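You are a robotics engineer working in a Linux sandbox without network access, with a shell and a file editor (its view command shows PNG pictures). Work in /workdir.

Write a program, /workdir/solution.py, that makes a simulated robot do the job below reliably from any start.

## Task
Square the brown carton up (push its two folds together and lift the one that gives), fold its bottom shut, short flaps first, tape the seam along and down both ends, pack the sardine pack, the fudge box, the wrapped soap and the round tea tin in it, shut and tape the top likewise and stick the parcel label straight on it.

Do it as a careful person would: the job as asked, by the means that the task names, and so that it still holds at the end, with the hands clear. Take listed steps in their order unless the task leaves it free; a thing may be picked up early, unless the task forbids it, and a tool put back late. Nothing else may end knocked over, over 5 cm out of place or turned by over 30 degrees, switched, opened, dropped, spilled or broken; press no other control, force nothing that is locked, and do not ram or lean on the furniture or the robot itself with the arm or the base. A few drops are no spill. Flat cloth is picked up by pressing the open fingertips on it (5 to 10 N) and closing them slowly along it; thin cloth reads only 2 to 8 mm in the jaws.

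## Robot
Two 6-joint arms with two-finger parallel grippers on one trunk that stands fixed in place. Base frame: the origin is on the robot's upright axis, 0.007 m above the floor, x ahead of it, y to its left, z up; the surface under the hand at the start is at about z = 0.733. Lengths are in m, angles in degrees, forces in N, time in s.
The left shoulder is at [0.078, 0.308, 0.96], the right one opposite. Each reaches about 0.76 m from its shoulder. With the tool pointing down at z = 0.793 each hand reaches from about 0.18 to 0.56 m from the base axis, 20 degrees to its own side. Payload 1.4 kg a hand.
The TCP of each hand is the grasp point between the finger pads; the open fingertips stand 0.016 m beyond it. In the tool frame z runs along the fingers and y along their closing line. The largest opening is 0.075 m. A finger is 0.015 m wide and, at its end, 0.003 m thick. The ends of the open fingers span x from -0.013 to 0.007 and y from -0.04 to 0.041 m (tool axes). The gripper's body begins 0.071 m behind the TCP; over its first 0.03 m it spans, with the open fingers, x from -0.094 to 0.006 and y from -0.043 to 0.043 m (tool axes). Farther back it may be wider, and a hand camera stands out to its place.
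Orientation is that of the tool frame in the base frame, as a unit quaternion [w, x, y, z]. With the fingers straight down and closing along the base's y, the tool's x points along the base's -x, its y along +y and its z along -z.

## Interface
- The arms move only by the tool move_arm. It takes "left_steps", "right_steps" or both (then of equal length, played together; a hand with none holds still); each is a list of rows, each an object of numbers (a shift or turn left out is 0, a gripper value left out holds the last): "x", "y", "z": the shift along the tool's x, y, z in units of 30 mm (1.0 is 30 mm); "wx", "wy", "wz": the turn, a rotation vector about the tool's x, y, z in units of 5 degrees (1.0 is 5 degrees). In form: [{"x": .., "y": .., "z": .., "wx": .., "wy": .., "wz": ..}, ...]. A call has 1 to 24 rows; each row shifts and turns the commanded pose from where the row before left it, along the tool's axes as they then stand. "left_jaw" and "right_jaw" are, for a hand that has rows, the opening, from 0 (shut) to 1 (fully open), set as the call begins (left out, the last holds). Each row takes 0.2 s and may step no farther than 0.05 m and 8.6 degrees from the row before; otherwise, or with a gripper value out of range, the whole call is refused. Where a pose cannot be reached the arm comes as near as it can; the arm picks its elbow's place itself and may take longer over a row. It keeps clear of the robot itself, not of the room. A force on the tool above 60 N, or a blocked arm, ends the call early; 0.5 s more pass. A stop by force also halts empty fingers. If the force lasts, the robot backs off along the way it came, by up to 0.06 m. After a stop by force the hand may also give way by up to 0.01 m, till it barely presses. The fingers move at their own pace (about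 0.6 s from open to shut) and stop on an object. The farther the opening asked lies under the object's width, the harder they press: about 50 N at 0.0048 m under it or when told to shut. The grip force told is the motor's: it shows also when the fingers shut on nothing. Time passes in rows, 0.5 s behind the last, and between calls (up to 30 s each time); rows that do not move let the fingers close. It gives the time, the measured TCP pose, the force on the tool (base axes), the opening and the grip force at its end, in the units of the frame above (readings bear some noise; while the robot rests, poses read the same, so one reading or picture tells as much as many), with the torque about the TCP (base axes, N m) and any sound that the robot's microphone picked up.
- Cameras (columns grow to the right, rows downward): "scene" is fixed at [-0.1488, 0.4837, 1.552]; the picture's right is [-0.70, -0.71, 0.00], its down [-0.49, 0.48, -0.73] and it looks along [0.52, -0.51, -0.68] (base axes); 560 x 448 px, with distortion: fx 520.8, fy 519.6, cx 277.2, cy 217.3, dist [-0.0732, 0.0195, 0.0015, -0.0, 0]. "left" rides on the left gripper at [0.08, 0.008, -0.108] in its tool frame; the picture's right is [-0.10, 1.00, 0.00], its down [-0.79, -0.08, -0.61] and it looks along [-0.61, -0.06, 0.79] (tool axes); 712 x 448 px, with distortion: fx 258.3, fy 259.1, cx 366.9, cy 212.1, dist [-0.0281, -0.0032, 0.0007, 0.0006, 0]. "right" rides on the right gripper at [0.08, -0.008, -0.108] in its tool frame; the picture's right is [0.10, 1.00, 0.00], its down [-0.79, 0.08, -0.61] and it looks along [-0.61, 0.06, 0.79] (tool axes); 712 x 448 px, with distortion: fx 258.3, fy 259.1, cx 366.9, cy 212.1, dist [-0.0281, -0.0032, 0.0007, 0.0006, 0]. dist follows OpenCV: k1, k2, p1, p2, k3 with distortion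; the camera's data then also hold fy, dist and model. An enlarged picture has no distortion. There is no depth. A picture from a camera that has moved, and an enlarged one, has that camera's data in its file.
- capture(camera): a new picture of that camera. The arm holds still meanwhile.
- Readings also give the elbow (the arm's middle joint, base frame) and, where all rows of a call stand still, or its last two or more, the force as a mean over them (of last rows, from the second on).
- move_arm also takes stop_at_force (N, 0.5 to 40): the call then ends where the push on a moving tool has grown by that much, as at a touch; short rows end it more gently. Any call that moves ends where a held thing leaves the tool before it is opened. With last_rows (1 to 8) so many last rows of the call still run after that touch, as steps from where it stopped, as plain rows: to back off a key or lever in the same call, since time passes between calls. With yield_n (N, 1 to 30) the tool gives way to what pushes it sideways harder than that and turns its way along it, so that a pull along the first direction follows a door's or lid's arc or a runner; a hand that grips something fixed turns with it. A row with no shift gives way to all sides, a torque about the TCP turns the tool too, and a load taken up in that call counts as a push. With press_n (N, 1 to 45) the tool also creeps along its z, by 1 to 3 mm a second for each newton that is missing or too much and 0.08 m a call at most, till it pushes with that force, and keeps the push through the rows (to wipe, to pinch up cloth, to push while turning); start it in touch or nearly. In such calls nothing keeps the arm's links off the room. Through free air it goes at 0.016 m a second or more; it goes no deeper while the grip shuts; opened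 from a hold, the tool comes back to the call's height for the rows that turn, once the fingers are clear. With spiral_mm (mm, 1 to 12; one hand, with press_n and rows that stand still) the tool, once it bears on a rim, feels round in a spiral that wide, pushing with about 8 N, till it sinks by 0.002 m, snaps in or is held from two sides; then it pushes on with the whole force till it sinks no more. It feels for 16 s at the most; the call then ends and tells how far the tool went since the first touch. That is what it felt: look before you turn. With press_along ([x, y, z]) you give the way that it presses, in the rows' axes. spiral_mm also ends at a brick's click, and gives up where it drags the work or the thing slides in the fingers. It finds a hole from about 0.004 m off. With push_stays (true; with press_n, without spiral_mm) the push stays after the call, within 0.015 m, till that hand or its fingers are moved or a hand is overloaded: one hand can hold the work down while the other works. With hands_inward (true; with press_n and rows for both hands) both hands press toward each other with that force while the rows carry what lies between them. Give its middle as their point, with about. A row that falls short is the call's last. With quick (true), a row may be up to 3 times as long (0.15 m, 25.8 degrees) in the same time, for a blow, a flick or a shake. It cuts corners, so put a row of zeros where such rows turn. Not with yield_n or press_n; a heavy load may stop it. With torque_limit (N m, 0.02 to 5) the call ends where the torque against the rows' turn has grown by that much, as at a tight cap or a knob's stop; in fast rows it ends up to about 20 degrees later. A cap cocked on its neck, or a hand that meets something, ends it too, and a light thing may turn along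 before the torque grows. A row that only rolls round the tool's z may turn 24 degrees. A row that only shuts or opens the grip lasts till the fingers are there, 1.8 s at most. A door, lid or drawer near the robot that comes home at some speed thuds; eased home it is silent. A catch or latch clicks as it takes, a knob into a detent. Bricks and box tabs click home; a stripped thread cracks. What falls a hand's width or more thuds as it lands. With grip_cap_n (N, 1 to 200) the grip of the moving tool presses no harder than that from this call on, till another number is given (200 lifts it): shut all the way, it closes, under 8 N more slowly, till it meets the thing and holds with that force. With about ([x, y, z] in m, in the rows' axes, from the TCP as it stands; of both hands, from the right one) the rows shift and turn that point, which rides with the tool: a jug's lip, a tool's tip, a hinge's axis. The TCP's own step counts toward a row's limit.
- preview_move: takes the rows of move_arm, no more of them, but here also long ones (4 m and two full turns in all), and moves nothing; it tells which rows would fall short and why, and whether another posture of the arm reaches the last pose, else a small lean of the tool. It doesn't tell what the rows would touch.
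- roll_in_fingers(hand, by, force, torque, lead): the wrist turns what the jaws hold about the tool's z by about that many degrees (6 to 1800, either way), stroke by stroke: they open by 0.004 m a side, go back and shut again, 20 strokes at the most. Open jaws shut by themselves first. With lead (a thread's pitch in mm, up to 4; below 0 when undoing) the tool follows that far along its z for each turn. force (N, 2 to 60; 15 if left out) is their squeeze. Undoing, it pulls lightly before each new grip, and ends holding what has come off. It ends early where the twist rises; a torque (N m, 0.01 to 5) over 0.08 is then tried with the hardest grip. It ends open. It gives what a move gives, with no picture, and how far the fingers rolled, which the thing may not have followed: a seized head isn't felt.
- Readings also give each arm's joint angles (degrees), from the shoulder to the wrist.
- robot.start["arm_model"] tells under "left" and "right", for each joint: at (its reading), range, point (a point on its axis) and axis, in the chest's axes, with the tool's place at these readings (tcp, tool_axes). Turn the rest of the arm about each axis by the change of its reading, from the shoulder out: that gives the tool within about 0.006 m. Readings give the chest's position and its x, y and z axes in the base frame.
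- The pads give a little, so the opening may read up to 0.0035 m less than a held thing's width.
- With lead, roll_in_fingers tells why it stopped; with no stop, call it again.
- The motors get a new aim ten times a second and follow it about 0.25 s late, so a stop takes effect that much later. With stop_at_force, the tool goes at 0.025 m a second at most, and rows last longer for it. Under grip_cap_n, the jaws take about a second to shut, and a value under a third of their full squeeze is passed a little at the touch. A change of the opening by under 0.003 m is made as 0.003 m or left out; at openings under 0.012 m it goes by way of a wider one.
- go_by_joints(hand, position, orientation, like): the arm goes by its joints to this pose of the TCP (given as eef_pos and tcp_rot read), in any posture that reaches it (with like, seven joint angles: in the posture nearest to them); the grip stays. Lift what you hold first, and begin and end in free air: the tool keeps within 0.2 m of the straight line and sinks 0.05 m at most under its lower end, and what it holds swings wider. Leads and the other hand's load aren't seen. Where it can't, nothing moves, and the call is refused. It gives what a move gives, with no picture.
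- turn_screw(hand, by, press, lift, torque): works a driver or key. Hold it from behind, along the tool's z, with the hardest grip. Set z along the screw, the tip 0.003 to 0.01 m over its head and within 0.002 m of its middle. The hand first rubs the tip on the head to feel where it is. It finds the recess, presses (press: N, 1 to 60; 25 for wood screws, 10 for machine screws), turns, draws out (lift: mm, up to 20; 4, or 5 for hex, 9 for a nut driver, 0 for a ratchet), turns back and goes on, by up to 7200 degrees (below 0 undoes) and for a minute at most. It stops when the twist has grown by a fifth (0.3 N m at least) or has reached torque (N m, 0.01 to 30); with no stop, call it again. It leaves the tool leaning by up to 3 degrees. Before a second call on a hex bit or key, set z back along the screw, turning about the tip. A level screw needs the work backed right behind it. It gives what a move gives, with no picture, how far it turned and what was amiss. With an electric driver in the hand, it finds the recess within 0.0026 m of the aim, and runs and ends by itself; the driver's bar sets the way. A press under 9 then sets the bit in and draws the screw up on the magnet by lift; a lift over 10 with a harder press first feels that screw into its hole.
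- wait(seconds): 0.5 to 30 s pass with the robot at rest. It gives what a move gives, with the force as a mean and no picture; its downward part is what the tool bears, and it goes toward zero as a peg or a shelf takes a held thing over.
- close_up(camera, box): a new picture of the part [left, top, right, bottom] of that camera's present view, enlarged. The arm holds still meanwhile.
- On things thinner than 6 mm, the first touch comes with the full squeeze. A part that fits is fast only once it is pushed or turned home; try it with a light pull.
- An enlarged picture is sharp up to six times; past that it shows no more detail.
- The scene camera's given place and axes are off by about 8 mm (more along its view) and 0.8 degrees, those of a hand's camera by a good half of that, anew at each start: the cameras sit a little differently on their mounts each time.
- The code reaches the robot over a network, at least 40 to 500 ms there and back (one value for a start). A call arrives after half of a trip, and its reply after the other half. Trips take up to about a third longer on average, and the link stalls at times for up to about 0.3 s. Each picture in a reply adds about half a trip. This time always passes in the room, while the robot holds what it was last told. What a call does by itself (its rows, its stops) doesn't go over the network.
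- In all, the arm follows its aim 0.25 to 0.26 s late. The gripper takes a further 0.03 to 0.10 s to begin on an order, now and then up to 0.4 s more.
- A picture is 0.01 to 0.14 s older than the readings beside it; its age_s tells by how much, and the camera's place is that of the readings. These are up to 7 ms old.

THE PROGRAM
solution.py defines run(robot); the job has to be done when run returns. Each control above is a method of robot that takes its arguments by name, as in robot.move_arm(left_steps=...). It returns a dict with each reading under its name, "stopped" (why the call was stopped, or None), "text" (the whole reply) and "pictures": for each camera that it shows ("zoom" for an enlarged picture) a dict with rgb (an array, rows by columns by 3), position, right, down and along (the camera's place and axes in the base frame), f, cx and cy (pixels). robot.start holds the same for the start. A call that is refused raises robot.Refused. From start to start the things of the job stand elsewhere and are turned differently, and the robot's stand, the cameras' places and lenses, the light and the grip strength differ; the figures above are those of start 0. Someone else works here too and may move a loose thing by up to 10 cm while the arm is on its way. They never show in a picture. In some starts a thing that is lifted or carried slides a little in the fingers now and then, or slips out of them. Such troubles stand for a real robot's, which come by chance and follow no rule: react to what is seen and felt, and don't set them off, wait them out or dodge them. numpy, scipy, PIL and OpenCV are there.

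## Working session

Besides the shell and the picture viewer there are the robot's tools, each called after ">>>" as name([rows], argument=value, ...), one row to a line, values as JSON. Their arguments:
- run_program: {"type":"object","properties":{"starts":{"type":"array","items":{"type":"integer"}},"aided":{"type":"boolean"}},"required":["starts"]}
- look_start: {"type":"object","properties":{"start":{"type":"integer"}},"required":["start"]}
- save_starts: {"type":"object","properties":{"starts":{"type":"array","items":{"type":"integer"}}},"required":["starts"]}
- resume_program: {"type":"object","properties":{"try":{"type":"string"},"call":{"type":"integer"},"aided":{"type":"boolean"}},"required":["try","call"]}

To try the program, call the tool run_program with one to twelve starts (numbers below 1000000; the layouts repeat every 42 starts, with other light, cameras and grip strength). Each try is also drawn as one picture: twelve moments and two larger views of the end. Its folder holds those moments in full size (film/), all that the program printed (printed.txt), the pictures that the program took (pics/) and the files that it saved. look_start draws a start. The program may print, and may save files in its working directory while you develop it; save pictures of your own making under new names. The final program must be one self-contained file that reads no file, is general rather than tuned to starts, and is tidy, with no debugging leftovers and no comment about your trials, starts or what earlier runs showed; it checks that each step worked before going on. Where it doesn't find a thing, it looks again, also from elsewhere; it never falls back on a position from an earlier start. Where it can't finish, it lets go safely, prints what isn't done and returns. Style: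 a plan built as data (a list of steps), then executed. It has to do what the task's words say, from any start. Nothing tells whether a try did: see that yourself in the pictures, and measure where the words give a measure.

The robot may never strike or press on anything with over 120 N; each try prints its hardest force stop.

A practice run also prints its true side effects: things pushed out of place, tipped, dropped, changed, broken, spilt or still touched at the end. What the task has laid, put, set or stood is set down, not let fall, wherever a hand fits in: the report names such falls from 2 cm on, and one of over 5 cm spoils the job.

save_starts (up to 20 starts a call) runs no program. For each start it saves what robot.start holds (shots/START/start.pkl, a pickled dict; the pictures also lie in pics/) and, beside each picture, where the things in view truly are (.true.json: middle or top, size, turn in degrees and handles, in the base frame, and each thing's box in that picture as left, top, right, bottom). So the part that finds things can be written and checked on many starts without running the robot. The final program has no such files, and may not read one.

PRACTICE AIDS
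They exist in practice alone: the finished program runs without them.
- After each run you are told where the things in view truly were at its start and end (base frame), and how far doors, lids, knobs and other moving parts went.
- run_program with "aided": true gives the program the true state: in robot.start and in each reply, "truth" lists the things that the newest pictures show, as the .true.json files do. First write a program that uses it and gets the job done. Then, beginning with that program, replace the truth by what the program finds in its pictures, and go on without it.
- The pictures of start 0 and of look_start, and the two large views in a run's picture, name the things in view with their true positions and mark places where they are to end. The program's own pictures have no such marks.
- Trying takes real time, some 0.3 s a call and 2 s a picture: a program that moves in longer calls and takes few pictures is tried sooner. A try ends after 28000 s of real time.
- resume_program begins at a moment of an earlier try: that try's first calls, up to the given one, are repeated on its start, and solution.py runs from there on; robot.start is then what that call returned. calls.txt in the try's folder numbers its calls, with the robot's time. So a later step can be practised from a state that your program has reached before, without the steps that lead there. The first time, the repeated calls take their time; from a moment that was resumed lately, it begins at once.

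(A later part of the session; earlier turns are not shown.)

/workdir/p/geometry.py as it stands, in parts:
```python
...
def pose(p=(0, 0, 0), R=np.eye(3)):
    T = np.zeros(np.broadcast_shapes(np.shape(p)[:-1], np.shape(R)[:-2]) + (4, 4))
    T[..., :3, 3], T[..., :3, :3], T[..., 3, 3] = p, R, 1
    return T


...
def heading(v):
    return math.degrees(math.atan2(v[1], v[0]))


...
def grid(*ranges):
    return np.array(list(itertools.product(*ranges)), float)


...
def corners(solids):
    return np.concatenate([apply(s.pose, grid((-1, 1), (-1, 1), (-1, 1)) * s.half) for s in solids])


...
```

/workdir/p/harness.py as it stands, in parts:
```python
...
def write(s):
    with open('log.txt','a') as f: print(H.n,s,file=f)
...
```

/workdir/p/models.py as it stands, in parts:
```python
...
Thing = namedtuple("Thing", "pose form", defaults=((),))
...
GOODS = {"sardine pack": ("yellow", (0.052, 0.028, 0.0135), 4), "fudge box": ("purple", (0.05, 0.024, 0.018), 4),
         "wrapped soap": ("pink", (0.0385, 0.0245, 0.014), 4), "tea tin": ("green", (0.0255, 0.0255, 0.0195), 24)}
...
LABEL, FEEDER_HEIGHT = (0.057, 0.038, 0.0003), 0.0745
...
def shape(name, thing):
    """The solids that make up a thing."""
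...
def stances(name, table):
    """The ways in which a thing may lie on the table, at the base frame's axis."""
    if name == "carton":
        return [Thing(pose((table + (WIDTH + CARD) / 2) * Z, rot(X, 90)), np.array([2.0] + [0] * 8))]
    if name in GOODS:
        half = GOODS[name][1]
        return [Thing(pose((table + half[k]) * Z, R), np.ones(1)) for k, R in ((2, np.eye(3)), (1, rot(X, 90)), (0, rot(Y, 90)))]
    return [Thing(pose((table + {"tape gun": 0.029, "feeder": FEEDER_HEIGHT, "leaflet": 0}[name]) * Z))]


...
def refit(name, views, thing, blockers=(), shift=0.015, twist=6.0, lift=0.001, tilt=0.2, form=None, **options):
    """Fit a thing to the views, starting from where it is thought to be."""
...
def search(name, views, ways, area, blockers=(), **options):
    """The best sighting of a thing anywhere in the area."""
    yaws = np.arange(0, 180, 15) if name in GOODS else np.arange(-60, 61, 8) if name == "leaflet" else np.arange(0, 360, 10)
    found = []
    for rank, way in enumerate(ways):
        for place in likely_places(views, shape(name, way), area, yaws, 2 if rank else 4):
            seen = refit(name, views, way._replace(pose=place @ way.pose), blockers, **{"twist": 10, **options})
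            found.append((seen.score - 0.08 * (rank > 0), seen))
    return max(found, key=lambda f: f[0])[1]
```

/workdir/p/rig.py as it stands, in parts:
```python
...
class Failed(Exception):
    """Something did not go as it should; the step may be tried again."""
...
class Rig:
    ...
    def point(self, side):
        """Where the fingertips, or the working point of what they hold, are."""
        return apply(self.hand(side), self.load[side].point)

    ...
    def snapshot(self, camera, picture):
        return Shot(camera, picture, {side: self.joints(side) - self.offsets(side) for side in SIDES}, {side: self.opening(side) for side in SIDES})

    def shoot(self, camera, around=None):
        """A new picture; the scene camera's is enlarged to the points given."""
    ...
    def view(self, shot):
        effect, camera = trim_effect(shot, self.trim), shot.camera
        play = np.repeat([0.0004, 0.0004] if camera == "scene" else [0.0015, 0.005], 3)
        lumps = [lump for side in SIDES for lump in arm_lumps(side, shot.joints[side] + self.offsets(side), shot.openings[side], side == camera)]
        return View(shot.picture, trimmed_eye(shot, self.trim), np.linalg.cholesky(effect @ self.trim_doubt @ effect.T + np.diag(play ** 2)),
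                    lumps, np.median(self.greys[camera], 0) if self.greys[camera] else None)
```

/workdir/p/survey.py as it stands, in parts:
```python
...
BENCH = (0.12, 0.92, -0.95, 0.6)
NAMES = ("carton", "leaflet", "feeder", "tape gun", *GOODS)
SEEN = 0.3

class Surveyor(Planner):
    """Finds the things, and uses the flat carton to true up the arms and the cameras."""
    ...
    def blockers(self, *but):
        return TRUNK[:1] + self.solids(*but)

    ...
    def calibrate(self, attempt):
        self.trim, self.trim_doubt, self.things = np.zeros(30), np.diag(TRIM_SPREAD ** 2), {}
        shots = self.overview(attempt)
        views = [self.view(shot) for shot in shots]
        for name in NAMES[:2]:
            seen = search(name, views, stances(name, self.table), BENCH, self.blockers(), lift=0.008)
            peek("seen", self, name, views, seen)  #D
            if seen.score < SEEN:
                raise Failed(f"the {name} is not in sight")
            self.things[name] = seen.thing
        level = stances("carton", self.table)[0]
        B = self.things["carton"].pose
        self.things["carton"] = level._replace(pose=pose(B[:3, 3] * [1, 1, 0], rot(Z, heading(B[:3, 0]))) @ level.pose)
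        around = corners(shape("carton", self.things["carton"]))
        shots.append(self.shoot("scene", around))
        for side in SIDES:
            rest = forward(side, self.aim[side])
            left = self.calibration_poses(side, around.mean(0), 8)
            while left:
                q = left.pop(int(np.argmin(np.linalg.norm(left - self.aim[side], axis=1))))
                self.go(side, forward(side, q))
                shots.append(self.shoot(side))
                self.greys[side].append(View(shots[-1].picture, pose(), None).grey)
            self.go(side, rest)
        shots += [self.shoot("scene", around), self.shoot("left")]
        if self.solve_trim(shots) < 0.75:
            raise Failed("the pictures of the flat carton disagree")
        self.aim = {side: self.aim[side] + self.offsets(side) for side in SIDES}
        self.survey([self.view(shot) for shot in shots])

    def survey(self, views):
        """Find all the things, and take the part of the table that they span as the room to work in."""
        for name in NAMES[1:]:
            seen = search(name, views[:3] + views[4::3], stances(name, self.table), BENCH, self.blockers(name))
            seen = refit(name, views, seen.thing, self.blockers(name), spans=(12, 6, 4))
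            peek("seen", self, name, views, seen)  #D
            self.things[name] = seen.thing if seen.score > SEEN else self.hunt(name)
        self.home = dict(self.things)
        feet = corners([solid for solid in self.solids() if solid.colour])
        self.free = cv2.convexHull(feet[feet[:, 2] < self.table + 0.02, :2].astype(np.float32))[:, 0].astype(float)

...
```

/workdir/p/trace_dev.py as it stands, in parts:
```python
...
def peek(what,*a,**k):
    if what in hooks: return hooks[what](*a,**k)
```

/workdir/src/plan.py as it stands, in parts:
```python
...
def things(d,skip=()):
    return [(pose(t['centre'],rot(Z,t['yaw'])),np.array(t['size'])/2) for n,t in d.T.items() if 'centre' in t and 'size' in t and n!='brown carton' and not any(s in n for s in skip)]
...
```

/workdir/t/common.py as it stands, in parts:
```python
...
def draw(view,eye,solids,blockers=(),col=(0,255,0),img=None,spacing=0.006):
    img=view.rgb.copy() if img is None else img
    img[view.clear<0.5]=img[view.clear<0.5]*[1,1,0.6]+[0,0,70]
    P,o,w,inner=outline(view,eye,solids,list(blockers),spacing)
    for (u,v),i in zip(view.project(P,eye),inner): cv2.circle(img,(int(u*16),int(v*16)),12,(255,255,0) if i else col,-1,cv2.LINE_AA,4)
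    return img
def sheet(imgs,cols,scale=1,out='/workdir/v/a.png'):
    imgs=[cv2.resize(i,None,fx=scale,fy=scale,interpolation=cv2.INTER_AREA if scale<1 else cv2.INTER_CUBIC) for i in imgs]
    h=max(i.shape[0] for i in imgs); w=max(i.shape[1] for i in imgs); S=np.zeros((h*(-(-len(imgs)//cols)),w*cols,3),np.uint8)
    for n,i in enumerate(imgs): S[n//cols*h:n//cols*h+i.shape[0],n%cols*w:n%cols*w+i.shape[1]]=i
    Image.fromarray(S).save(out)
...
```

View /workdir/start0/pics/000_scene.png

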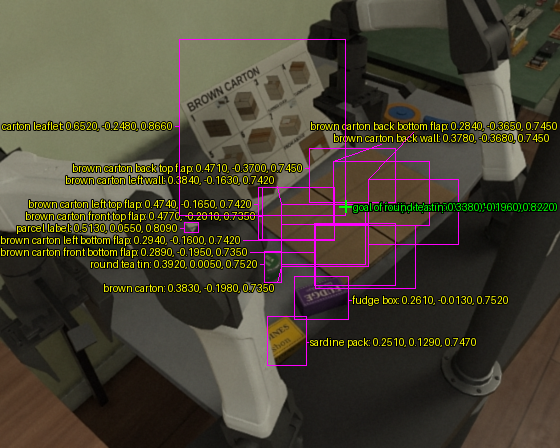

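```bash
cd /workdir; ls src; cat src/tp.py; sed -n '/def stand_plan/,$p' src/plan.py
```

```text
__pycache__
body.py
dev.py
kin.py
plan.py
tp.py
from plan import *
class Taper:
    def __init__(s,d,B=None,end=-1):
        s.d=d; B=carton(d)[0] if B is None else B; s.GT=d.GT; s.RO=inv(s.GT)[:3,3]; s.COM=apply(inv(s.GT),[-0.115,0.045,0])
        s.t=unit(B[:3,0]*[1,1,0]); s.l=np.cross(Z,s.t); s.top=apply(B,[0,0,0.0545*end]); s.off=np.zeros(3)
    def at(s,u,h,al,F=(0,0)): return loads('right',pose(s.top+s.off+u*s.t+h*Z,rot(s.l,-al)@axes(s.l,-Z))@s.GT,[(4*Z,s.COM),(F[0]*s.t+F[1]*Z,s.RO)])
    def mv(s,u,h,al,F=(0,0),v=0.08,**k):
        d=s.d; d.move(right=s.at(u,h,al,F),v=v,**k); s.tell((u,h,al,F))
    def tell(s,tag):
        d=s.d; p=apply(d.pose('right'),s.RO)-s.top; G=d.pose('right')@inv(s.GT); f=felt(d,'right',s.RO); A=np.array([s.t,s.l,Z])
        g=d.T['blue tape gun']; e=np.array(g['centre'])-apply(G,[-.1405,.0495,0]); e2=np.array(g.get('handles',[[0,0,0]])[0])-apply(G,[-.234,.0326,0])
        log(tag,'roller',(A@p*1000).round(),'al',round(math.degrees(math.atan2(G[:3,0]@s.t,-G[2,0]))),'F',(A@f).round(1),'true+',(A@(2.5*e-1.5*e2)*1000).round(),'box',(A@(apply(carton(d)[0],[0,0,-.0545])-s.top)*1000).round())
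def putback(d,look=True):
    g=pickle.load(open('/workdir/runs/034_start9/st131.pkl','rb'))['T']['blue tape gun']
    G=pose(g['centre'],rot(Z,g['yaw']))@pose([0.1405,-0.0495,0])
    GT=d.GT; T=G@pose([-.195,.031,0],rot(Z,3))@pose([.195,-.031,0])@GT; COM=apply(inv(GT),[-0.115,0.045,0])
    L=lambda h,w=5:loads('right',pose(h*Z)@T,[(w*Z,COM)])
    d.move(right=L(0.08),joint=True); d.move(right=L(0.0,2),v=0.05); d.move(right=L(0.0,0),v=0.05); d.jaw('right',0.7,3); d.move(right=L(0.08,0))
    B,c,f=carton(d); p=apply(B,[-0.122,0,-0.02]); W=d.W
    go(d,'right',view(d,'right',p-0.16*B[:3,0]+0.12*Z-0.04*B[:3,1],p,boxes=W+plates(B,c,f)),W,plates(B,c,f)); d.cap('right')
def squeeze(d,Bs,F=12,op=0.075,ats=((0,0,0.015),)):
    B,c,f=carton(d); G={}; touch=[plates(b,c,f) for b in Bs]
    for k in SIDES: G[k]=rigid(d,k,Bs,wall_grips(k,ats),d.W,touch,opening=op,other=False,prefer=1.0*(1+SIGN[k]*wall_grips(k,ats)[:,0,2]))
    out=lambda b,k,s:b@pose(SIGN[k]*s*X)@G[k]
    for k in SIDES: go(d,k,out(B,k,0.05),d.W,plates(B,c,f),jaw=op/0.075); jsettle(d,k,out(B,k,0.02),2)
    servo(d,{k:out(B,k,-0.002) for k in SIDES}); state(d,'touch')
    P=lambda b:{k:push(k,b@G[k],-SIGN[k]*F*b[:3,0]) for k in SIDES}
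    for b in Bs:
        d.move(**P(b),v=0.08,w=25); Bn=state(d)[0]; log('    want',(b[:3,3]*1000).round(),b[:3,2].round(2),'tips',[(apply(inv(Bn)@d.pose(k),TIP)*1000).round() for k in SIDES],[felt(d,k).round() for k in SIDES])
    d.move(**{k:[out(Bs[-1],k,0),out(Bs[-1],k,0.04)] for k in SIDES},v=0.06); state(d,'free')
def roll(d,B,goal,n=6,lift=0.02):
    Bs=[B]
    for u in np.linspace(0,1,n+1):
        b=blend(B,goal,u); low=apply(b,[[0,y,z] for y in (-.09,.09) for z in (-.055,.136)])[:,2].min(); b[2,3]+=d.zt+lift-low; Bs.append(b)
    return Bs+[pose(-lift*Z)@b]
def hang(d,at,path,F=9):
    """path: list of (shift of the pivot, yaw)"""
    B,c,f=carton(d); R={}; p0=apply(B,[0,*at]); ax=B[:3,0]
    pt=lambda k,s,y,o=0:p0+s+rot(Z,y)@ax*SIGN[k]*(0.124+o)
    for k in SIDES:
        R[k]=choose(d,k,[pt(k,s,y) for s,y in path],d.W,[plates(pose(p0+s,rot(Z,y))@pose(-p0)@B,c,f) for s,y in path],prefer=2*(0.7+SIGN[k]*ANY_TURN[:,:,2]@ax)**2)
        go(d,k,tip(pt(k,0,0,0.05),R[k]),d.W,plates(B,c,f),jaw=0); jsettle(d,k,tip(pt(k,0,0,0.02),R[k]),2)
    servo(d,{k:tip(pt(k,0,0),R[k]) for k in SIDES}); state(d,'touch')
    for s,y in path:
        d.move(**{k:push(k,tip(pt(k,s,y),R[k]),-SIGN[k]*F*rot(Z,y)@ax) for k in SIDES},v=0.05); Bn=state(d)[0]
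        log('     tips',[(apply(inv(Bn)@d.pose(k),TIP)*1000).round() for k in SIDES],[felt(d,k).round() for k in SIDES])
    d.move(**{k:[tip(pt(k,s,y,o),R[k]) for o in (0,0.04)] for k in SIDES},v=0.06); state(d,'free')
def stand_plan(d,k,B,goal,W,c=90,wall='back',b0=-25):
    key=(wall,'bottom'); zt=d.zt
    par=[(lean,s,off) for lean in range(-60,61,10) for s in (1,-1) for off in (-.05,-.025,0,.025,.05)]
    G=np.array([pinch(np.eye(4),l,s,0.018,o) for l,s,o in par])
    Bs=[B]+[pose([*blend(B,goal,min(1,a/45))[:2,3],zt+h],blend(B,goal,a/90)[:3,:3]) for a,h in ((20,.135),(45,.17),(70,.17),(90,.15),(90,.134))]
    Ps=[carton_plates(b,c,{key:a*b0}) for b,a in zip(Bs,(1,.8,.6,.3,0,0))]
    T=[P[key][0]@G for P in Ps]; P0=carton_plates(B,c)
    T0=pose((P0[key][0]@G)[:,:3,3],T[0][:,:3,:3]); pre=pose(-0.045*B[:3,2])@T0@pose(-0.025*Z)
    Ts=np.array([pre,T0]+T)
    r=best(d,k,Ts,W,[list(P0.values())]*2+[[p for n,p in P.items() if n!=key] for P in Ps],[.075,.075]+[.004]*6,prefer=np.array([abs(p[2])*3+(p[0]/100)**2 for p in par]),free=(0,),other=False)
    return r+(par[r[1]],Ts[:,r[1]])
def relocate(d,goal,end='bottom'):
    B,c,f=carton(d); P=carton_plates(np.eye(4),c,f); opts=[]
    for w in ('left','right'):
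        G=np.array([pinch(P[w,end][0],l,s,0.022) for l in range(-40,41,10) for s in (1,-1)])
        for k in SIDES:
            Bs=[B,B,pose(0.015*Z)@B,pose(0.015*Z)@goal,goal,goal]; Ts=np.array([b@G for b in Bs]); Ts[[0,-1]]=pose(0.03*Z)@Ts[[0,-1]]@pose(-0.035*Z)
            r=best(d,k,Ts,d.W,[[p for n,p in carton_plates(b,c,f).items() if n!=(w,end)] for b in Bs],[.06]*6,near=0.01); opts.append((r[0],k,w,r[2],r[3],Ts[:,r[1]]))
    o=min(opts,key=lambda o:o[0]); log('relocate',o[:5]); k=o[1]; T=o[5]
    go(d,k,T[0],d.W,plates(B,c,f),jaw=0.9); jsettle(d,k,T[0],1); d.move(**{k:T[1]}); d.jaw(k,0,2)
    d.move(**{k:list(T[2:5])}); d.jaw(k,0.9,2); d.move(**{k:T[5]}); state(d,'relocated')
def on_flap(B,c,key,a,r=0.06,off=0.0,out=0.002):
    F=carton_plates(B,c,{key:a})[key][0]; return apply(F,[off,out,r-FLAP/2]),F[:3,1]
def touching(plate,p,R,opening=0.0):
    """tool poses with the tip over p, backed off along the plate's normal till the hand just touches it"""
    F,half=plate; H=hand_balls(opening); T=pose(p-R@TIP,R)
    L=(H[:,:3]@np.swapaxes(R,-1,-2)+T[...,None,:3,3]-F[:3,3])@F[:3,:3]
    over=(np.abs(L[...,0])<half[0]+0.004)&(np.abs(L[...,2])<half[2]+0.006)
    back=np.where(over,half[1]+H[:,3]-L[...,1],0).max(-1)
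    T[...,:3,3]+=back[...,None]*F[:3,1]
    return T,back
def face(P,key,way):
    F,h=P[key]; return (F if way>0 else F@pose(R=rot(Z,180))),h
def fold_plan(d,k,B,c,key,states,way,r=0.062,offs=(0,),turns=ANY_TURN,opening=0.0,prefer=0,**kw):
    """states: flap dicts along the stroke; first returned pose is the approach"""
    R=np.concatenate([turns]*len(offs)); off=np.repeat(offs,len(turns)); Ts=[]; backs=[]; touch=[]
    for f in states:
        P=carton_plates(B,c,f); F,h=face(P,key,way)
        T,b=touching((F,h),apply(F,[0,0.002,r-FLAP/2])+off[:,None]*F[:3,0]*np.sign(F[1,0]+1e-9),R,opening)
        if not Ts: Ts.append(pose(0.03*F[:3,1])@T); touch.append(list(P.values()))
        Ts.append(T); backs.append(b); touch.append([p for n,p in P.items() if n!=key])
    res=best(d,k,Ts,d.W,touch,[opening]*len(Ts),prefer=(np.max(backs,0)/0.02)**2+np.abs(off)*2+np.tile(prefer+np.zeros(len(turns)),len(offs)),near=0.005,**kw); i=res[1]
    log('   fold',k,key,res[0].round(2),res[2],res[3],'z',R[i][:,2].round(2),'x',R[i][:,0].round(2),'off',off[i],'back',(np.array(backs)[:,i]*1000).round(),res[4][0])
    return np.array(Ts)[:,i],res[0]
def servo(d,goals,cap=0.07,**kw):
    """move on, keeping what the command leads the hand by"""
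    C={}
    for k,T in goals.items():
        lead=inverse(k,d.cmd[k])[0]-d.q(k); g=gap(d.cmd[k],d.pose(k))[0]
        C[k]=forward(k,np.clip(inverse(k,T)[0]+lead*min(1,cap/max(g,1e-6)),LOW[k],HIGH[k]))
    return d.move(**C,**kw)
def swing(d,walls,end,A,way,B=None,hold=0,stay=False):
    b,c,f=carton(d); B=b if B is None else B
    S=[{**f,**{(w,end):(f[w,end] if a is None else a) for w in walls}} for a in [None]+list(A)]; opts=[]
    for ws in ([walls,walls[::-1]] if 'back' in walls else [sorted(walls,key=lambda w:-carton_plates(B)[w][0][1,3])]):
        lean=lambda k:2*np.maximum(0,0.45+SIGN[k]*ANY_TURN[:,1,2])**2*('back' in walls)*5
        L,c1=fold_plan(d,'left',B,c,(ws[0],end),S,way,other=False,prefer=lean('left'),offs=(0.01,) if 'back' in walls else (0,))
        R,c2=fold_plan(d,'right',B,c,(ws[1],end),S,way,others=L,prefer=lean('right'),offs=(-0.01,) if 'back' in walls else (0,))
        opts.append((c1+c2,ws,dict(left=L,right=R)))
    _,ws,H=min(opts,key=lambda o:o[0]); d.H=H
    for k in SIDES:
        go(d,k,pose(0.045*Z)@H[k][0],d.W,plates(B,c,f),jaw=0)
    d.move(**{k:H[k][0] for k in SIDES}); state(d,'near')
    for i,a in enumerate([0]+list(A)):
        servo(d,{k:H[k][i+1] for k in SIDES},v=0.1); state(d,a); log('      felt',felt(d,'left').round(),felt(d,'right').round(),'err',[((d.pose(k)-H[k][i+1])[:3,3]*1000).round() for k in SIDES])
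    servo(d,{k:H[k][-1] for k in SIDES},v=0.1)
    if hold: d.call('wait',seconds=hold); d.save()
    state(d,'held')
    if stay: return
    j=max(1,len(A)-1)
    d.move(**{k:[H[k][j],pose(0.06*Z)@H[k][j]] for k in SIDES},v=0.1); state(d,'free')
```

```bash
cd /workdir; python3 t/s0.py 2>&1 | tail -50; python3 - <<'E'
import json
T=json.load(open('/workdir/shots/0/pics/000_scene.true.json')) if __import__('os').path.exists('/workdir/shots/0/pics/000_scene.true.json') else None
print(T if T is None else str(T)[:2500])
E
```

```text
0 carton 0.71 [ 0.3879 -0.1959  0.8359] 89 0.8
0 leaflet 0.19 [ 0.6228 -0.1827  0.7388] 58 0.3
0 feeder 0.61 [0.5053 0.0512 0.811 ] -14 0.2
0 tape gun 0.7 [ 0.6513 -0.6622  0.7711] 19 0.5
0 sardine pack 0.61 [0.2617 0.0926 0.7513] 82 0.4
0 fudge box 0.84 [ 0.2581 -0.0219  0.7551] 67 0.4
0 wrapped soap 0.76 [0.4147 0.0877 0.7507] 100 0.3
0 tea tin 0.71 [ 0.3945 -0.0129  0.7579] 136 0.4
5 carton 0.82 [ 0.5517 -0.2455  0.8334] 73 0.8
5 leaflet 0.16 [ 0.6706 -0.2633  0.7356] 47 0.3
5 feeder 0.21 [ 0.6744 -0.0526  0.8191] 70 0.3
5 tape gun 0.67 [ 0.5226 -0.7425  0.7739] 8 0.6
5 sardine pack 0.82 [0.4537 0.1793 0.75  ] 138 0.6
5 fudge box 0.84 [0.4422 0.0261 0.7559] 164 0.5
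5 wrapped soap 0.8 [0.5665 0.0814 0.7532] 35 0.4
5 tea tin 0.65 [ 0.5692 -0.0709  0.7574] 16 0.5
16 carton 0.78 [ 0.5142 -0.1894  0.8268] 59 0.7
16 leaflet 0.14 [ 0.7303 -0.3494  0.7369] 47 0.2
16 feeder 0.53 [0.6536 0.1193 0.8082] 9 0.3
16 tape gun 0.69 [ 0.5887 -0.6751  0.7584] -5 0.5
16 sardine pack 0.87 [0.466  0.216  0.7546] 99 0.4
16 fudge box 0.84 [0.4003 0.0858 0.756 ] 1 0.4
16 wrapped soap 0.77 [0.5659 0.2703 0.7517] 113 0.4
16 tea tin 0.68 [0.531  0.0266 0.7575] 134 0.4
{'left_steps': 10} [array([-15.,   5.,  13.,  53., -45., -51.]), array([45., 18., -8., 80., -1., 44.])]
{'right_steps': 24} [array([-15.,   5.,  13.,  53., -45., -51.]), array([-52.,  -2.,  35.,  70.,  52., 100.])]
{'right_steps': 2} [array([-15.,   5.,  13.,  53., -45., -51.]), array([-52.,  -2.,  35.,  70.,  52., 100.])]
0.22243547439575195
[[ -59.   44.  -39.   62.    1.  -61.]
 [ -46.   -0.   35.   11.  -13.   95.]
 [ -26.   57.  -28.   50.  -57. -101.]
 [ -79.   52.  -44.   64.   33.   72.]
 [ -77.   48.  -37.   60.   29. -103.]
 [ -44.   27.    4.   26.  -23.   92.]
 [ -20.   23.   33.    3.  -59.  -91.]
 [ -82.    4.   38.    6.   36.   67.]] 0.2612447738647461
{'time_s': 0.0, 'things': [{'name': 'brown carton', 'centre': [0.383, -0.198, 0.735], 'size': [0.24, 0.101, 0.004], 'yaw': -92.0, 'tilt': 0, 'foot_top_z': [0.733, 0.737], 'box': [281, 224, 368, 266]}, {'name': 'sardine pack', 'centre': [0.251, 0.129, 0.747], 'size': [0.112, 0.06, 0.027], 'yaw': -98.0, 'tilt': 0, 'foot_top_z': [0.733, 0.761], 'box': [267, 316, 306, 365]}, {'name': 'brown carton inside', 'top': [0.338, -0.196, 0.822], 'size': [0.228, 0.158], 'yaw': -92.0}, {'name': 'fudge box', 'centre': [0.261, -0.013, 0.752], 'size': [0.094, 0.045, 0.038], 'yaw': 67.0, 'tilt': 0, 'foot_top_z': [0.733, 0.772], 'box': [294, 276, 348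, 319]}, {'name': 'wrapped soap', 'centre': [0.414, 0.101, 0.747], 'size': [0.072, 0.046, 0.027], 'yaw': -79.0, 'tilt': 0, 'foot_top_z': [0.733, 0.76]}, {'name': 'round tea tin', 'centre': [0.392, 0.005, 0.752], 'size': [0.054, 0.054, 0.038], 'yaw': -177.0, 'tilt': 0, 'foot_top_z': [0.733, 0.771], 'box': [264, 251, 281, 282]}, {'name': 'parcel label', 'centre': [0.513, 0.055, 0.809], 'size': [0.076, 0.114, 0.0], 'yaw': -103.0, 'tilt': 0, 'foot_top_z': [0.808, 0.809], 'box': [184, 222, 198, 232]}, {'name': 'brown carton back wall', 'centre': [0.378, -0.368, 0.745], 'moves': 'turns', 'axis': [-1.0, 0.03, 0.0], 'pivot': [0.374, -0.488, 0.743], 'now': 178.0, 'shut_open': [90.0, 0.0], 'box': [333, 161, 429, 225]}, {'name': 'brown carton left wall', 'centre': [0.384, -0.163, 0.742], 'moves': 'turns', 'axis': [-1.0, 0.03, 0.0], 'pivot': [0.381, -0.248, 0.743], 'now': 2.0, 'shut_open': [90.0, 0.0], 'box': [281, 204, 365, 264]}, {'name': 'brown carton back top flap', 'centre': [0.471, -0.37, 0.745], 'handles': [[0.506, -0.372, 0.745]], 'moves': 'turns', 'axis': [0.03, 1.0, 0.0], 'pivot': [0.428, -0.369, 0.745], 'now': 0.0, 'shut_open': [90.0, 0.0], 'box': [309, 148, 395, 202]}, {'name': 'brown carton back bottom flap', 'centre': [0.284, -0.365, 0.745], 'handles': [[0.248, -0.403, 0.745]], 'moves': 'turns', 'axis': [-0.03, -1.0, 0.0], 'pivot': [0.327, -0.366, 0.745], 'now': 0.0, 'shut_open': [90.0, 0.0], 'box': [368, 179, 458, 244]}, {'name': 'brown carton front top flap', 'centre': [0.477, -0.201, 0.735], 'handles': [[0.511, -0.202, 0.735]], 'moves': 'turns', 'axis': [-0.03, -1.0, 0.0], 'pivot': [0.433, -0.199, 0.735], 'now': 0.0, 'shut_open': [90.0, 0.0], 'box': [262, 187, 334, 240]}, {'name': 'brown carton front bottom flap', 'centre': [0.289, -0.195, 0.735], 'handles': [[0.256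, -0.155, 0.735]], 'moves': 'turns', 'axis': [0.03, 1.0, 0.0]
```

```bash
cd /workdir; ls runs/022_start0 | head -30; cat > t/lf.py <<'E'
from common import *
from survey import *
st=pickle.load(open('/workdir/shots/9/start.pkl','rb'))
class Fake: start=st; Refused=KeyError
j=Surveyor(Fake()); I=[]
for n in (0,1,2,3,5,6,7,8,10,11,16,18):
    V=[]
    for f in sorted(glob.glob(f'/workdir/runs/022_start{n}/s0*.pkl')):
        D=pickle.load(open(f,'rb')); j.reply=D['last']; V.append(j.view(j.snapshot(f.split('_')[-1][:-4],D['pic'])))
    V=V[:3]
    c=search('carton',V,stances('carton',.74),BENCH,TRUNK[:1],lift=.008).thing; m=corners(shape('carton',c)).mean(0); zt=c.pose[2,3]-.089
    t=time.time(); R=[refit('leaflet',V,Thing(pose([m[0]+x,m[1]+y,zt],rot(Z,a))),TRUNK[:1],shift=.05,twist=12,lift=.005,spans=(45,20,10,5)) for x,y,a in grid((.18,.25),(-.1,0,.1),(-15,0,15))]
    R.sort(key=lambda s:-s.score); s=R[0]
    print(n,[round(r.score,2) for r in R[:6]],s.thing.pose[:3,3]-m,round(heading(s.thing.pose[:3,0])),'carton',round(heading(c.pose[:3,0])-90),round(time.time()-t,1))
    if n in (0,5,16): I+=[draw(v,e,shape('leaflet',s.thing)) for v,e in zip(V,s.fit.eyes)]
sheet(I,3,.6)
E
cd t; python3 lf.py
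```

```text
calls.txt
film
film.png
log.txt
pics
printed.txt
s002_scene.pkl
s002_scene.png
s005_left.pkl
s005_left.png
s006_right.pkl
s006_right.png
s008_right.pkl
s008_right.png
s011_left.pkl
s011_left.png
solution.py
st1.pkl
st10.pkl
st11.pkl
st2.pkl
st3.pkl
st4.pkl
st5.pkl
st6.pkl
st7.pkl
st8.pkl
st9.pkl
0 [np.float64(0.6), np.float64(0.6), np.float64(0.6), np.float64(0.6), np.float64(0.59), np.float64(0.59)] [ 0.1632  0.0305 -0.0064] 7 carton -1 0.7
1 [np.float64(0.7), np.float64(0.7), np.float64(0.7), np.float64(0.7), np.float64(0.7), np.float64(0.7)] [ 0.2933  0.0695 -0.0096] -23 carton -26 1.0
2 [np.float64(0.46), np.float64(0.45), np.float64(0.18), np.float64(0.17), np.float64(0.12), np.float64(0.11)] [ 0.3459 -0.0507 -0.0073] -15 carton -16 1.0
3 [np.float64(0.63), np.float64(0.63), np.float64(0.63), np.float64(0.63), np.float64(0.63), np.float64(0.63)] [ 0.2769 -0.0528 -0.008 ] -4 carton 7 0.8
5 [np.float64(0.68), np.float64(0.68), np.float64(0.64), np.float64(0.63), np.float64(0.63), np.float64(0.63)] [ 0.1389 -0.0618 -0.0062] -16 carton -17 0.9
6 [np.float64(0.59), np.float64(0.59), np.float64(0.59), np.float64(0.58), np.float64(0.35), np.float64(0.2)] [ 0.3581  0.0776 -0.0078] 3 carton -17 0.9
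7 [np.float64(0.6), np.float64(0.6), np.float64(0.6), np.float64(0.6), np.float64(0.6), np.float64(0.6)] [ 0.2228 -0.0294 -0.0077] -2 carton -8 0.7
8 [np.float64(0.53), np.float64(0.49), np.float64(0.49), np.float64(0.49), np.float64(0.49), np.float64(0.49)] [ 0.2821 -0.0156 -0.0084] -4 carton -5 0.9
10 [np.float64(0.67), np.float64(0.65), np.float64(0.65), np.float64(0.65), np.float64(0.65), np.float64(0.65)] [ 0.2364  0.1322 -0.0081] 3 carton 35 0.9
11 [np.float64(0.62), np.float64(0.62), np.float64(0.62), np.float64(0.62), np.float64(0.62), np.float64(0.62)] [ 0.2885  0.0257 -0.0081] 6 carton 6 1.4
16 [np.float64(0.59), np.float64(0.59), np.float64(0.59), np.float64(0.59), np.float64(0.59), np.float64(0.59)] [ 0.2496 -0.019  -0.0072] -13 carton -31 1.0
18 [np.float64(0.63), np.float64(0.63), np.float64(0.63), np.float64(0.63), np.float64(0.63), np.float64(0.63)] [ 0.3088  0.0722 -0.0061] 12 carton 28 0.7
```

View /workdir/v/a.png

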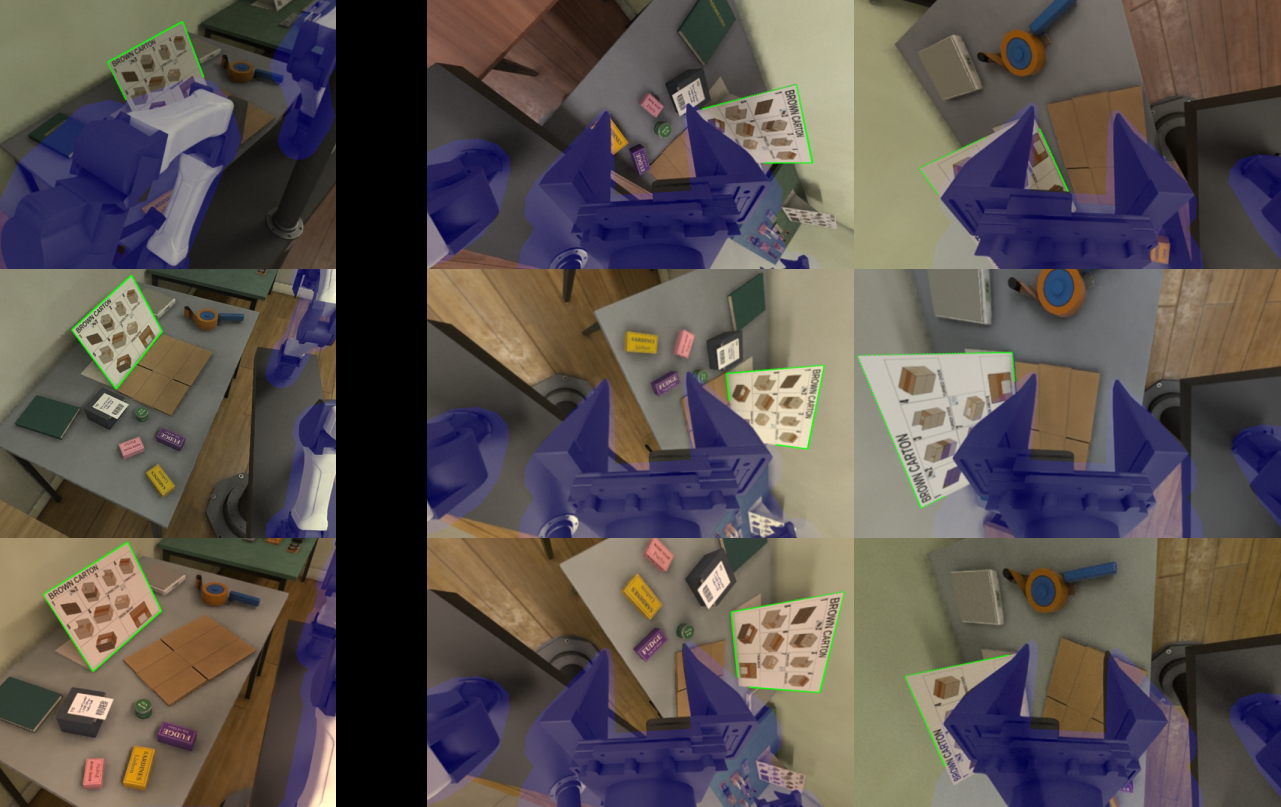

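```bash
cd /workdir; python3 - <<'E'
import re
s=open('p/models.py').read()
s=s.replace('"feeder": FEEDER_HEIGHT, "leaflet": 0}','"feeder": FEEDER_HEIGHT, "leaflet": -0.007}')
s=s.replace('np.arange(-60, 61, 8) if name == "leaflet"','np.arange(-50, 51, 10) if name == "feeder"')
s+='''

def search_leaflet(views, table, behind, blockers):
    """The best sighting of the leaflet's stand, which faces the robot from behind the given point."""
    way = stances("leaflet", table)[0].pose
    places = [pose([behind[0] + x, behind[1] + y, 0], rot(Z, yaw)) for x, y, yaw in grid((0.15, 0.23, 0.31, 0.39), (-0.1, 0, 0.1), (-16, 0, 16))]
    return max((refit("leaflet", views, Thing(place @ way), blockers, 0.05, 12, 0.004, spans=(45, 20, 10, 5)) for place in places),
               key=lambda seen: seen.score)
'''
open('p/models.py','w').write(s)
s=open('p/survey.py').read()
old=s[s.index('        for name in NAMES[:2]:'):s.index('        shots.append(self.shoot("scene", around))')]
new='''        seen = search("carton", views, stances("carton", self.table), BENCH, self.blockers(), lift=0.008)
        peek("seen", self, "carton", views, seen)  #D
        level, B = stances("carton", self.table)[0], seen.thing.pose
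        carton = level._replace(pose=pose(B[:3, 3], rot(Z, heading(B[:3, 0])) @ level.pose[:3, :3]))
        around = corners(shape("carton", carton))
        stand = search_leaflet(views, around[:, 2].min(), around.mean(0), self.blockers())
        peek("seen", self, "leaflet", views, stand)  #D
        if min(seen.score, stand.score) < SEEN:
            raise Failed("the flat carton or its leaflet is not in sight")
        self.table, self.things = around[:, 2].min(), {"carton": carton, "leaflet": stand.thing}
'''
s=s.replace(old,new)
s=s.replace('''        for name in NAMES[1:]:
            seen = search(''','''        self.things["leaflet"] = refit("leaflet", views, self.things["leaflet"], self.blockers("leaflet")).thing
        for name in ("feeder", "tape gun", *GOODS):
            seen = search(''')
s=s.replace('NAMES = ("carton", "leaflet", "feeder", "tape gun", *GOODS)\n','')
open('p/survey.py','w').write(s)
E
cat > L.sh <<'E'
#!/bin/bash
# L.sh [run number] : logs of all starts of a run (default last). env: G=grep pattern, W=width, T=tail lines
N=${1:-$(ls /workdir/runs | sort -V | tail -1 | cut -d_ -f1)}
for R in $(ls -d /workdir/runs/${N}* | sort -V); do echo "== $(basename $R)"; grep -E "${G:-.}" $R/log.txt 2>/dev/null | tail -${T:-400} | cut -c1-${W:-230}; tail -${P:-4} $R/printed.txt 2>/dev/null| cut -c1-250; done
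E
python3 -c "
import sys; sys.path.insert(0,'p')
from survey import *
c=stances('carton',.74)[0]; print(corners(shape('carton',c))[:,2].min())"
```

```text
0.739999999999559
```

>>> run_program(starts=[0,5,9], aided=true)

```text
start 0: the program crashed; ended at 81 s after 45 calls; force stops 0; side effects: none; picture: runs/046_start0/film.png
truly, at the start (base frame, m): brown carton middle [0.383, -0.198, 0.735], turned -92.0 degrees; sardine pack middle [0.251, 0.129, 0.747], turned -98.0 degrees; brown carton inside top [0.338, -0.196, 0.822], turned -92.0 degrees; fudge box middle [0.261, -0.013, 0.752], turned 67.0 degrees; wrapped soap middle [0.414, 0.101, 0.747], turned -79.0 degrees; round tea tin middle [0.392, 0.005, 0.752], turned -177.0 degrees; parcel label middle [0.513, 0.055, 0.809], turned -103.0 degrees; brown carton back wall middle [0.378, -0.368, 0.745], turned to 178.0 degrees (shut 90.0, open 0.0); brown carton left wall middle [0.384, -0.163, 0.742], turned to 2.0 degrees (shut 90.0, open 0.0); brown carton back top flap middle [0.471, -0.37, 0.745], turned to 0.0 degrees (shut 90.0, open 0.0); brown carton back bottom flap middle [0.284, -0.365, 0.745], turned to 0.0 degrees (shut 90.0, open 0.0); brown carton front top flap middle [0.477, -0.201, 0.735], turned to 0.0 degrees (shut 90.0, open 0.0); brown carton front bottom flap middle [0.289, -0.195, 0.735], turned to 0.0 degrees (shut 90.0, open 0.0); brown carton left top flap middle [0.474, -0.165, 0.742], turned to 0.0 degrees (shut 90.0, open 0.0); brown carton left bottom flap middle [0.294, -0.16, 0.742], turned to 0.0 degrees (shut 90.0, open 0.0); carton leaflet middle [0.652, -0.248, 0.866], turned -84.0 degrees
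truly, at the end (base frame, m): brown carton middle [0.383, -0.198, 0.735], turned -92.0 degrees; sardine pack middle [0.251, 0.129, 0.747], turned -98.0 degrees; brown carton inside top [0.338, -0.196, 0.822], turned -92.0 degrees; fudge box middle [0.261, -0.013, 0.752], turned 67.0 degrees; wrapped soap middle [0.414, 0.101, 0.747], turned -79.0 degrees; round tea tin middle [0.392, 0.005, 0.752], turned -177.0 degrees; parcel label middle [0.513, 0.055, 0.809], turned -103.0 degrees; brown carton back bottom flap middle [0.284, -0.365, 0.745], turned to 0.0 degrees (shut 90.0, open 0.0); brown carton right bottom flap middle [0.287, -0.4, 0.738], turned to -0.0 degrees (shut 90.0, open 0.0); brown carton back wall middle [0.378, -0.368, 0.745], turned to 178.0 degrees (shut 90.0, open 0.0); brown carton right top flap middle [0.466, -0.405, 0.738], turned to -0.0 degrees (shut 90.0, open 0.0); brown carton back top flap middle [0.471, -0.37, 0.745], turned to 0.0 degrees (shut 90.0, open 0.0); brown carton front bottom flap middle [0.289, -0.195, 0.735], turned to 0.0 degrees (shut 90.0, open 0.0); brown carton left bottom flap middle [0.294, -0.16, 0.742], turned to 0.0 degrees (shut 90.0, open 0.0); brown carton left wall middle [0.384, -0.163, 0.742], turned to 2.0 degrees (shut 90.0, open 0.0); label feeder middle [0.538, 0.049, 0.771], turned -103.0 degrees
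truly, parts that move: brown carton back wall turns from 90 (shut) to 0 (open) degrees: 178 at the start, 178 to 178 on the way, 178 at the end; brown carton left wall turns from 90 (shut) to 0 (open) degrees: 2 at the start, 2 to 2 on the way, 2 at the end; brown carton back top flap turns from 90 (shut) to 0 (open) degrees: 0 at the start, 0 to 0 on the way, 0 at the end; brown carton back bottom flap turns from 90 (shut) to 0 (open) degrees: 0 at the start, 0 to 0 on the way, 0 at the end; brown carton front top flap turns from 90 (shut) to 0 (open) degrees: 0 at the start, 0 to 0 on the way, 0 at the end; brown carton front bottom flap turns from 90 (shut) to 0 (open) degrees: 0 at the start, 0 to 0 on the way, 0 at the end; brown carton left top flap turns from 90 (shut) to 0 (open) degrees: 0 at the start, 0 to 0 on the way, 0 at the end; brown carton left bottom flap turns from 90 (shut) to 0 (open) degrees: 0 at the start, 0 to 0 on the way, 0 at the end
Traceback (most recent call last):
  File "solution.py", line 8, in run
    c=harness.true_carton(); log('carton err',mm(j.things['carton'].pose[:3,3]-c.pose[:3,3]),heading(j.things['carton'].pose[:3,0])-heading(c.pose[:3,0]),time.strftime('%X'))
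                                                                                                                                                          ^^^^
NameError: name 'time' is not defined. Did you forget to import 'time'?

start 5: the program crashed; ended at 82 s after 46 calls; force stops 0; side effects: none; picture: runs/046_start5/film.png
truly, at the start (base frame, m): brown carton middle [0.559, -0.234, 0.747], turned -107.0 degrees; sardine pack middle [0.446, 0.19, 0.76], turned -41.0 degrees; brown carton inside top [0.516, -0.221, 0.834], turned -107.0 degrees; fudge box middle [0.443, 0.029, 0.763], turned -14.0 degrees; wrapped soap middle [0.576, 0.091, 0.76], turned 36.0 degrees; round tea tin middle [0.576, -0.055, 0.765], turned -117.0 degrees; parcel label middle [0.689, -0.034, 0.821], turned -107.0 degrees; brown carton front bottom flap middle [0.469, -0.206, 0.747], turned to 0.0 degrees (shut 90.0, open 0.0); brown carton left bottom flap middle [0.483, -0.174, 0.754], turned to 0.0 degrees (shut 90.0, open 0.0); brown carton back bottom flap middle [0.42, -0.369, 0.757], turned to 0.0 degrees (shut 90.0, open 0.0); brown carton left wall middle [0.569, -0.2, 0.754], turned to 2.0 degrees (shut 90.0, open 0.0); brown carton back wall middle [0.509, -0.396, 0.757], turned to 178.0 degrees (shut 90.0, open 0.0); brown carton left top flap middle [0.655, -0.227, 0.754], turned to 0.0 degrees (shut 90.0, open 0.0); brown carton front top flap middle [0.649, -0.261, 0.747], turned to 0.0 degrees (shut 90.0, open 0.0); brown carton back top flap middle [0.599, -0.424, 0.757], turned to 0.0 degrees (shut 90.0, open 0.0)
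truly, at the end (base frame, m): brown carton middle [0.559, -0.234, 0.747], turned -107.0 degrees; sardine pack middle [0.446, 0.19, 0.76], turned -41.0 degrees; brown carton inside top [0.516, -0.221, 0.834], turned -107.0 degrees; fudge box middle [0.443, 0.029, 0.763], turned -14.0 degrees; wrapped soap middle [0.576, 0.091, 0.76], turned 36.0 degrees; round tea tin middle [0.576, -0.055, 0.765], turned -117.0 degrees; parcel label middle [0.689, -0.034, 0.821], turned -107.0 degrees; brown carton back bottom flap middle [0.42, -0.369, 0.757], turned to 0.0 degrees (shut 90.0, open 0.0); brown carton back wall middle [0.509, -0.396, 0.757], turned to 178.0 degrees (shut 90.0, open 0.0); brown carton front bottom flap middle [0.469, -0.206, 0.747], turned to 0.0 degrees (shut 90.0, open 0.0); brown carton left bottom flap middle [0.483, -0.174, 0.754], turned to 0.0 degrees (shut 90.0, open 0.0); brown carton back top flap middle [0.599, -0.424, 0.757], turned to 0.0 degrees (shut 90.0, open 0.0); brown carton left wall middle [0.569, -0.2, 0.754], turned to 2.0 degrees (shut 90.0, open 0.0); blue tape gun middle [0.368, -0.7, 0.774], turned 9.0 degrees; brown carton front top flap middle [0.649, -0.261, 0.747], turned to 0.0 degrees (shut 90.0, open 0.0); brown carton left top flap middle [0.655, -0.227, 0.754], turned to 0.0 degrees (shut 90.0, open 0.0)
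truly, parts that move: brown carton front bottom flap turns from 90 (shut) to 0 (open) degrees: 0 at the start, 0 to 0 on the way, 0 at the end; brown carton left bottom flap turns from 90 (shut) to 0 (open) degrees: 0 at the start, 0 to 0 on the way, 0 at the end; brown carton back bottom flap turns from 90 (shut) to 0 (open) degrees: 0 at the start, 0 to 0 on the way, 0 at the end; brown carton left wall turns from 90 (shut) to 0 (open) degrees: 2 at the start, 2 to 2 on the way, 2 at the end; brown carton back wall turns from 90 (shut) to 0 (open) degrees: 178 at the start, 178 to 178 on the way, 178 at the end; brown carton left top flap turns from 90 (shut) to 0 (open) degrees: 0 at the start, 0 to 0 on the way, 0 at the end; brown carton front top flap turns from 90 (shut) to 0 (open) degrees: 0 at the start, 0 to 0 on the way, 0 at the end; brown carton back top flap turns from 90 (shut) to 0 (open) degrees: 0 at the start, 0 to 0 on the way, 0 at the end
Traceback (most recent call last):
  File "solution.py", line 8, in run
    c=harness.true_carton(); log('carton err',mm(j.things['carton'].pose[:3,3]-c.pose[:3,3]),heading(j.things['carton'].pose[:3,0])-heading(c.pose[:3,0]),time.strftime('%X'))
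                                                                                                                                                          ^^^^
NameError: name 'time' is not defined. Did you forget to import 'time'?

start 9: the program crashed; ended at 82 s after 45 calls; force stops 0; side effects: none; picture: runs/046_start9/film.png
truly, at the start (base frame, m): brown carton middle [0.442, -0.023, 0.742], turned -98.0 degrees; sardine pack middle [0.343, 0.222, 0.754], turned -174.0 degrees; brown carton inside top [0.398, -0.016, 0.829], turned -98.0 degrees; fudge box middle [0.32, 0.341, 0.76], turned 26.0 degrees; wrapped soap middle [0.438, 0.256, 0.755], turned -89.0 degrees; round tea tin middle [0.519, 0.308, 0.76], turned -158.0 degrees; parcel label middle [0.58, 0.167, 0.815], turned -56.0 degrees; brown carton front bottom flap middle [0.349, -0.01, 0.742], turned to 0.0 degrees (shut 90.0, open 0.0); brown carton left bottom flap middle [0.358, 0.025, 0.749], turned to 0.0 degrees (shut 90.0, open 0.0); brown carton back bottom flap middle [0.325, -0.178, 0.752], turned to 0.0 degrees (shut 90.0, open 0.0); brown carton right bottom flap middle [0.324, -0.213, 0.745], turned to -0.0 degrees (shut 90.0, open 0.0); brown carton left wall middle [0.447, 0.012, 0.749], turned to 2.0 degrees (shut 90.0, open 0.0); brown carton back wall middle [0.418, -0.191, 0.752], turned to 178.0 degrees (shut 90.0, open 0.0); brown carton right wall middle [0.413, -0.226, 0.745], turned to 2.0 degrees (shut 90.0, open 0.0); label feeder middle [0.601, 0.181, 0.778], turned -56.0 degrees; brown carton front top flap middle [0.535, -0.036, 0.742], turned to 0.0 degrees (shut 90.0, open 0.0)
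truly, at the end (base frame, m): sardine pack middle [0.343, 0.222, 0.754], turned -174.0 degrees; brown carton inside top [0.398, -0.016, 0.829], turned -98.0 degrees; fudge box middle [0.32, 0.341, 0.76], turned 26.0 degrees; wrapped soap middle [0.438, 0.256, 0.755], turned -89.0 degrees; round tea tin middle [0.519, 0.308, 0.76], turned -158.0 degrees; parcel label middle [0.58, 0.167, 0.815], turned -56.0 degrees; brown carton left bottom flap middle [0.358, 0.025, 0.749], turned to 0.0 degrees (shut 90.0, open 0.0); brown carton right bottom flap middle [0.324, -0.213, 0.745], turned to -0.0 degrees (shut 90.0, open 0.0); brown carton right wall middle [0.413, -0.226, 0.745], turned to 2.0 degrees (shut 90.0, open 0.0); brown carton front bottom flap middle [0.349, -0.01, 0.742], turned to 0.0 degrees (shut 90.0, open 0.0); brown carton back bottom flap middle [0.325, -0.178, 0.752], turned to 0.0 degrees (shut 90.0, open 0.0); brown carton left wall middle [0.447, 0.012, 0.749], turned to 2.0 degrees (shut 90.0, open 0.0); brown carton back wall middle [0.418, -0.191, 0.752], turned to 178.0 degrees (shut 90.0, open 0.0); brown carton right top flap middle [0.503, -0.238, 0.745], turned to -0.0 degrees (shut 90.0, open 0.0); brown carton back top flap middle [0.511, -0.204, 0.752], turned to 0.0 degrees (shut 90.0, open 0.0); brown carton left top flap middle [0.536, 0.0, 0.749], turned to 0.0 degrees (shut 90.0, open 0.0)
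truly, parts that move: brown carton front bottom flap turns from 90 (shut) to 0 (open) degrees: 0 at the start, 0 to 0 on the way, 0 at the end; brown carton left bottom flap turns from 90 (shut) to 0 (open) degrees: 0 at the start, 0 to 0 on the way, 0 at the end; brown carton back bottom flap turns from 90 (shut) to 0 (open) degrees: 0 at the start, 0 to 0 on the way, 0 at the end; brown carton right bottom flap turns from 90 (shut) to 0 (open) degrees: -0 at the start, -0 to -0 on the way, -0 at the end; brown carton left wall turns from 90 (shut) to 0 (open) degrees: 2 at the start, 2 to 2 on the way, 2 at the end; brown carton back wall turns from 90 (shut) to 0 (open) degrees: 178 at the start, 178 to 178 on the way, 178 at the end; brown carton right wall turns from 90 (shut) to 0 (open) degrees: 2 at the start, 2 to 2 on the way, 2 at the end; brown carton front top flap turns from 90 (shut) to 0 (open) degrees: 0 at the start, 0 to 0 on the way, 0 at the end
Traceback (most recent call last):
  File "solution.py", line 8, in run
    c=harness.true_carton(); log('carton err',mm(j.things['carton'].pose[:3,3]-c.pose[:3,3]),heading(j.things['carton'].pose[:3,0])-heading(c.pose[:3,0]),time.strftime('%X'))
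                                                                                                                                                          ^^^^
NameError: name 'time' is not defined. Did you forget to import 'time'?
```

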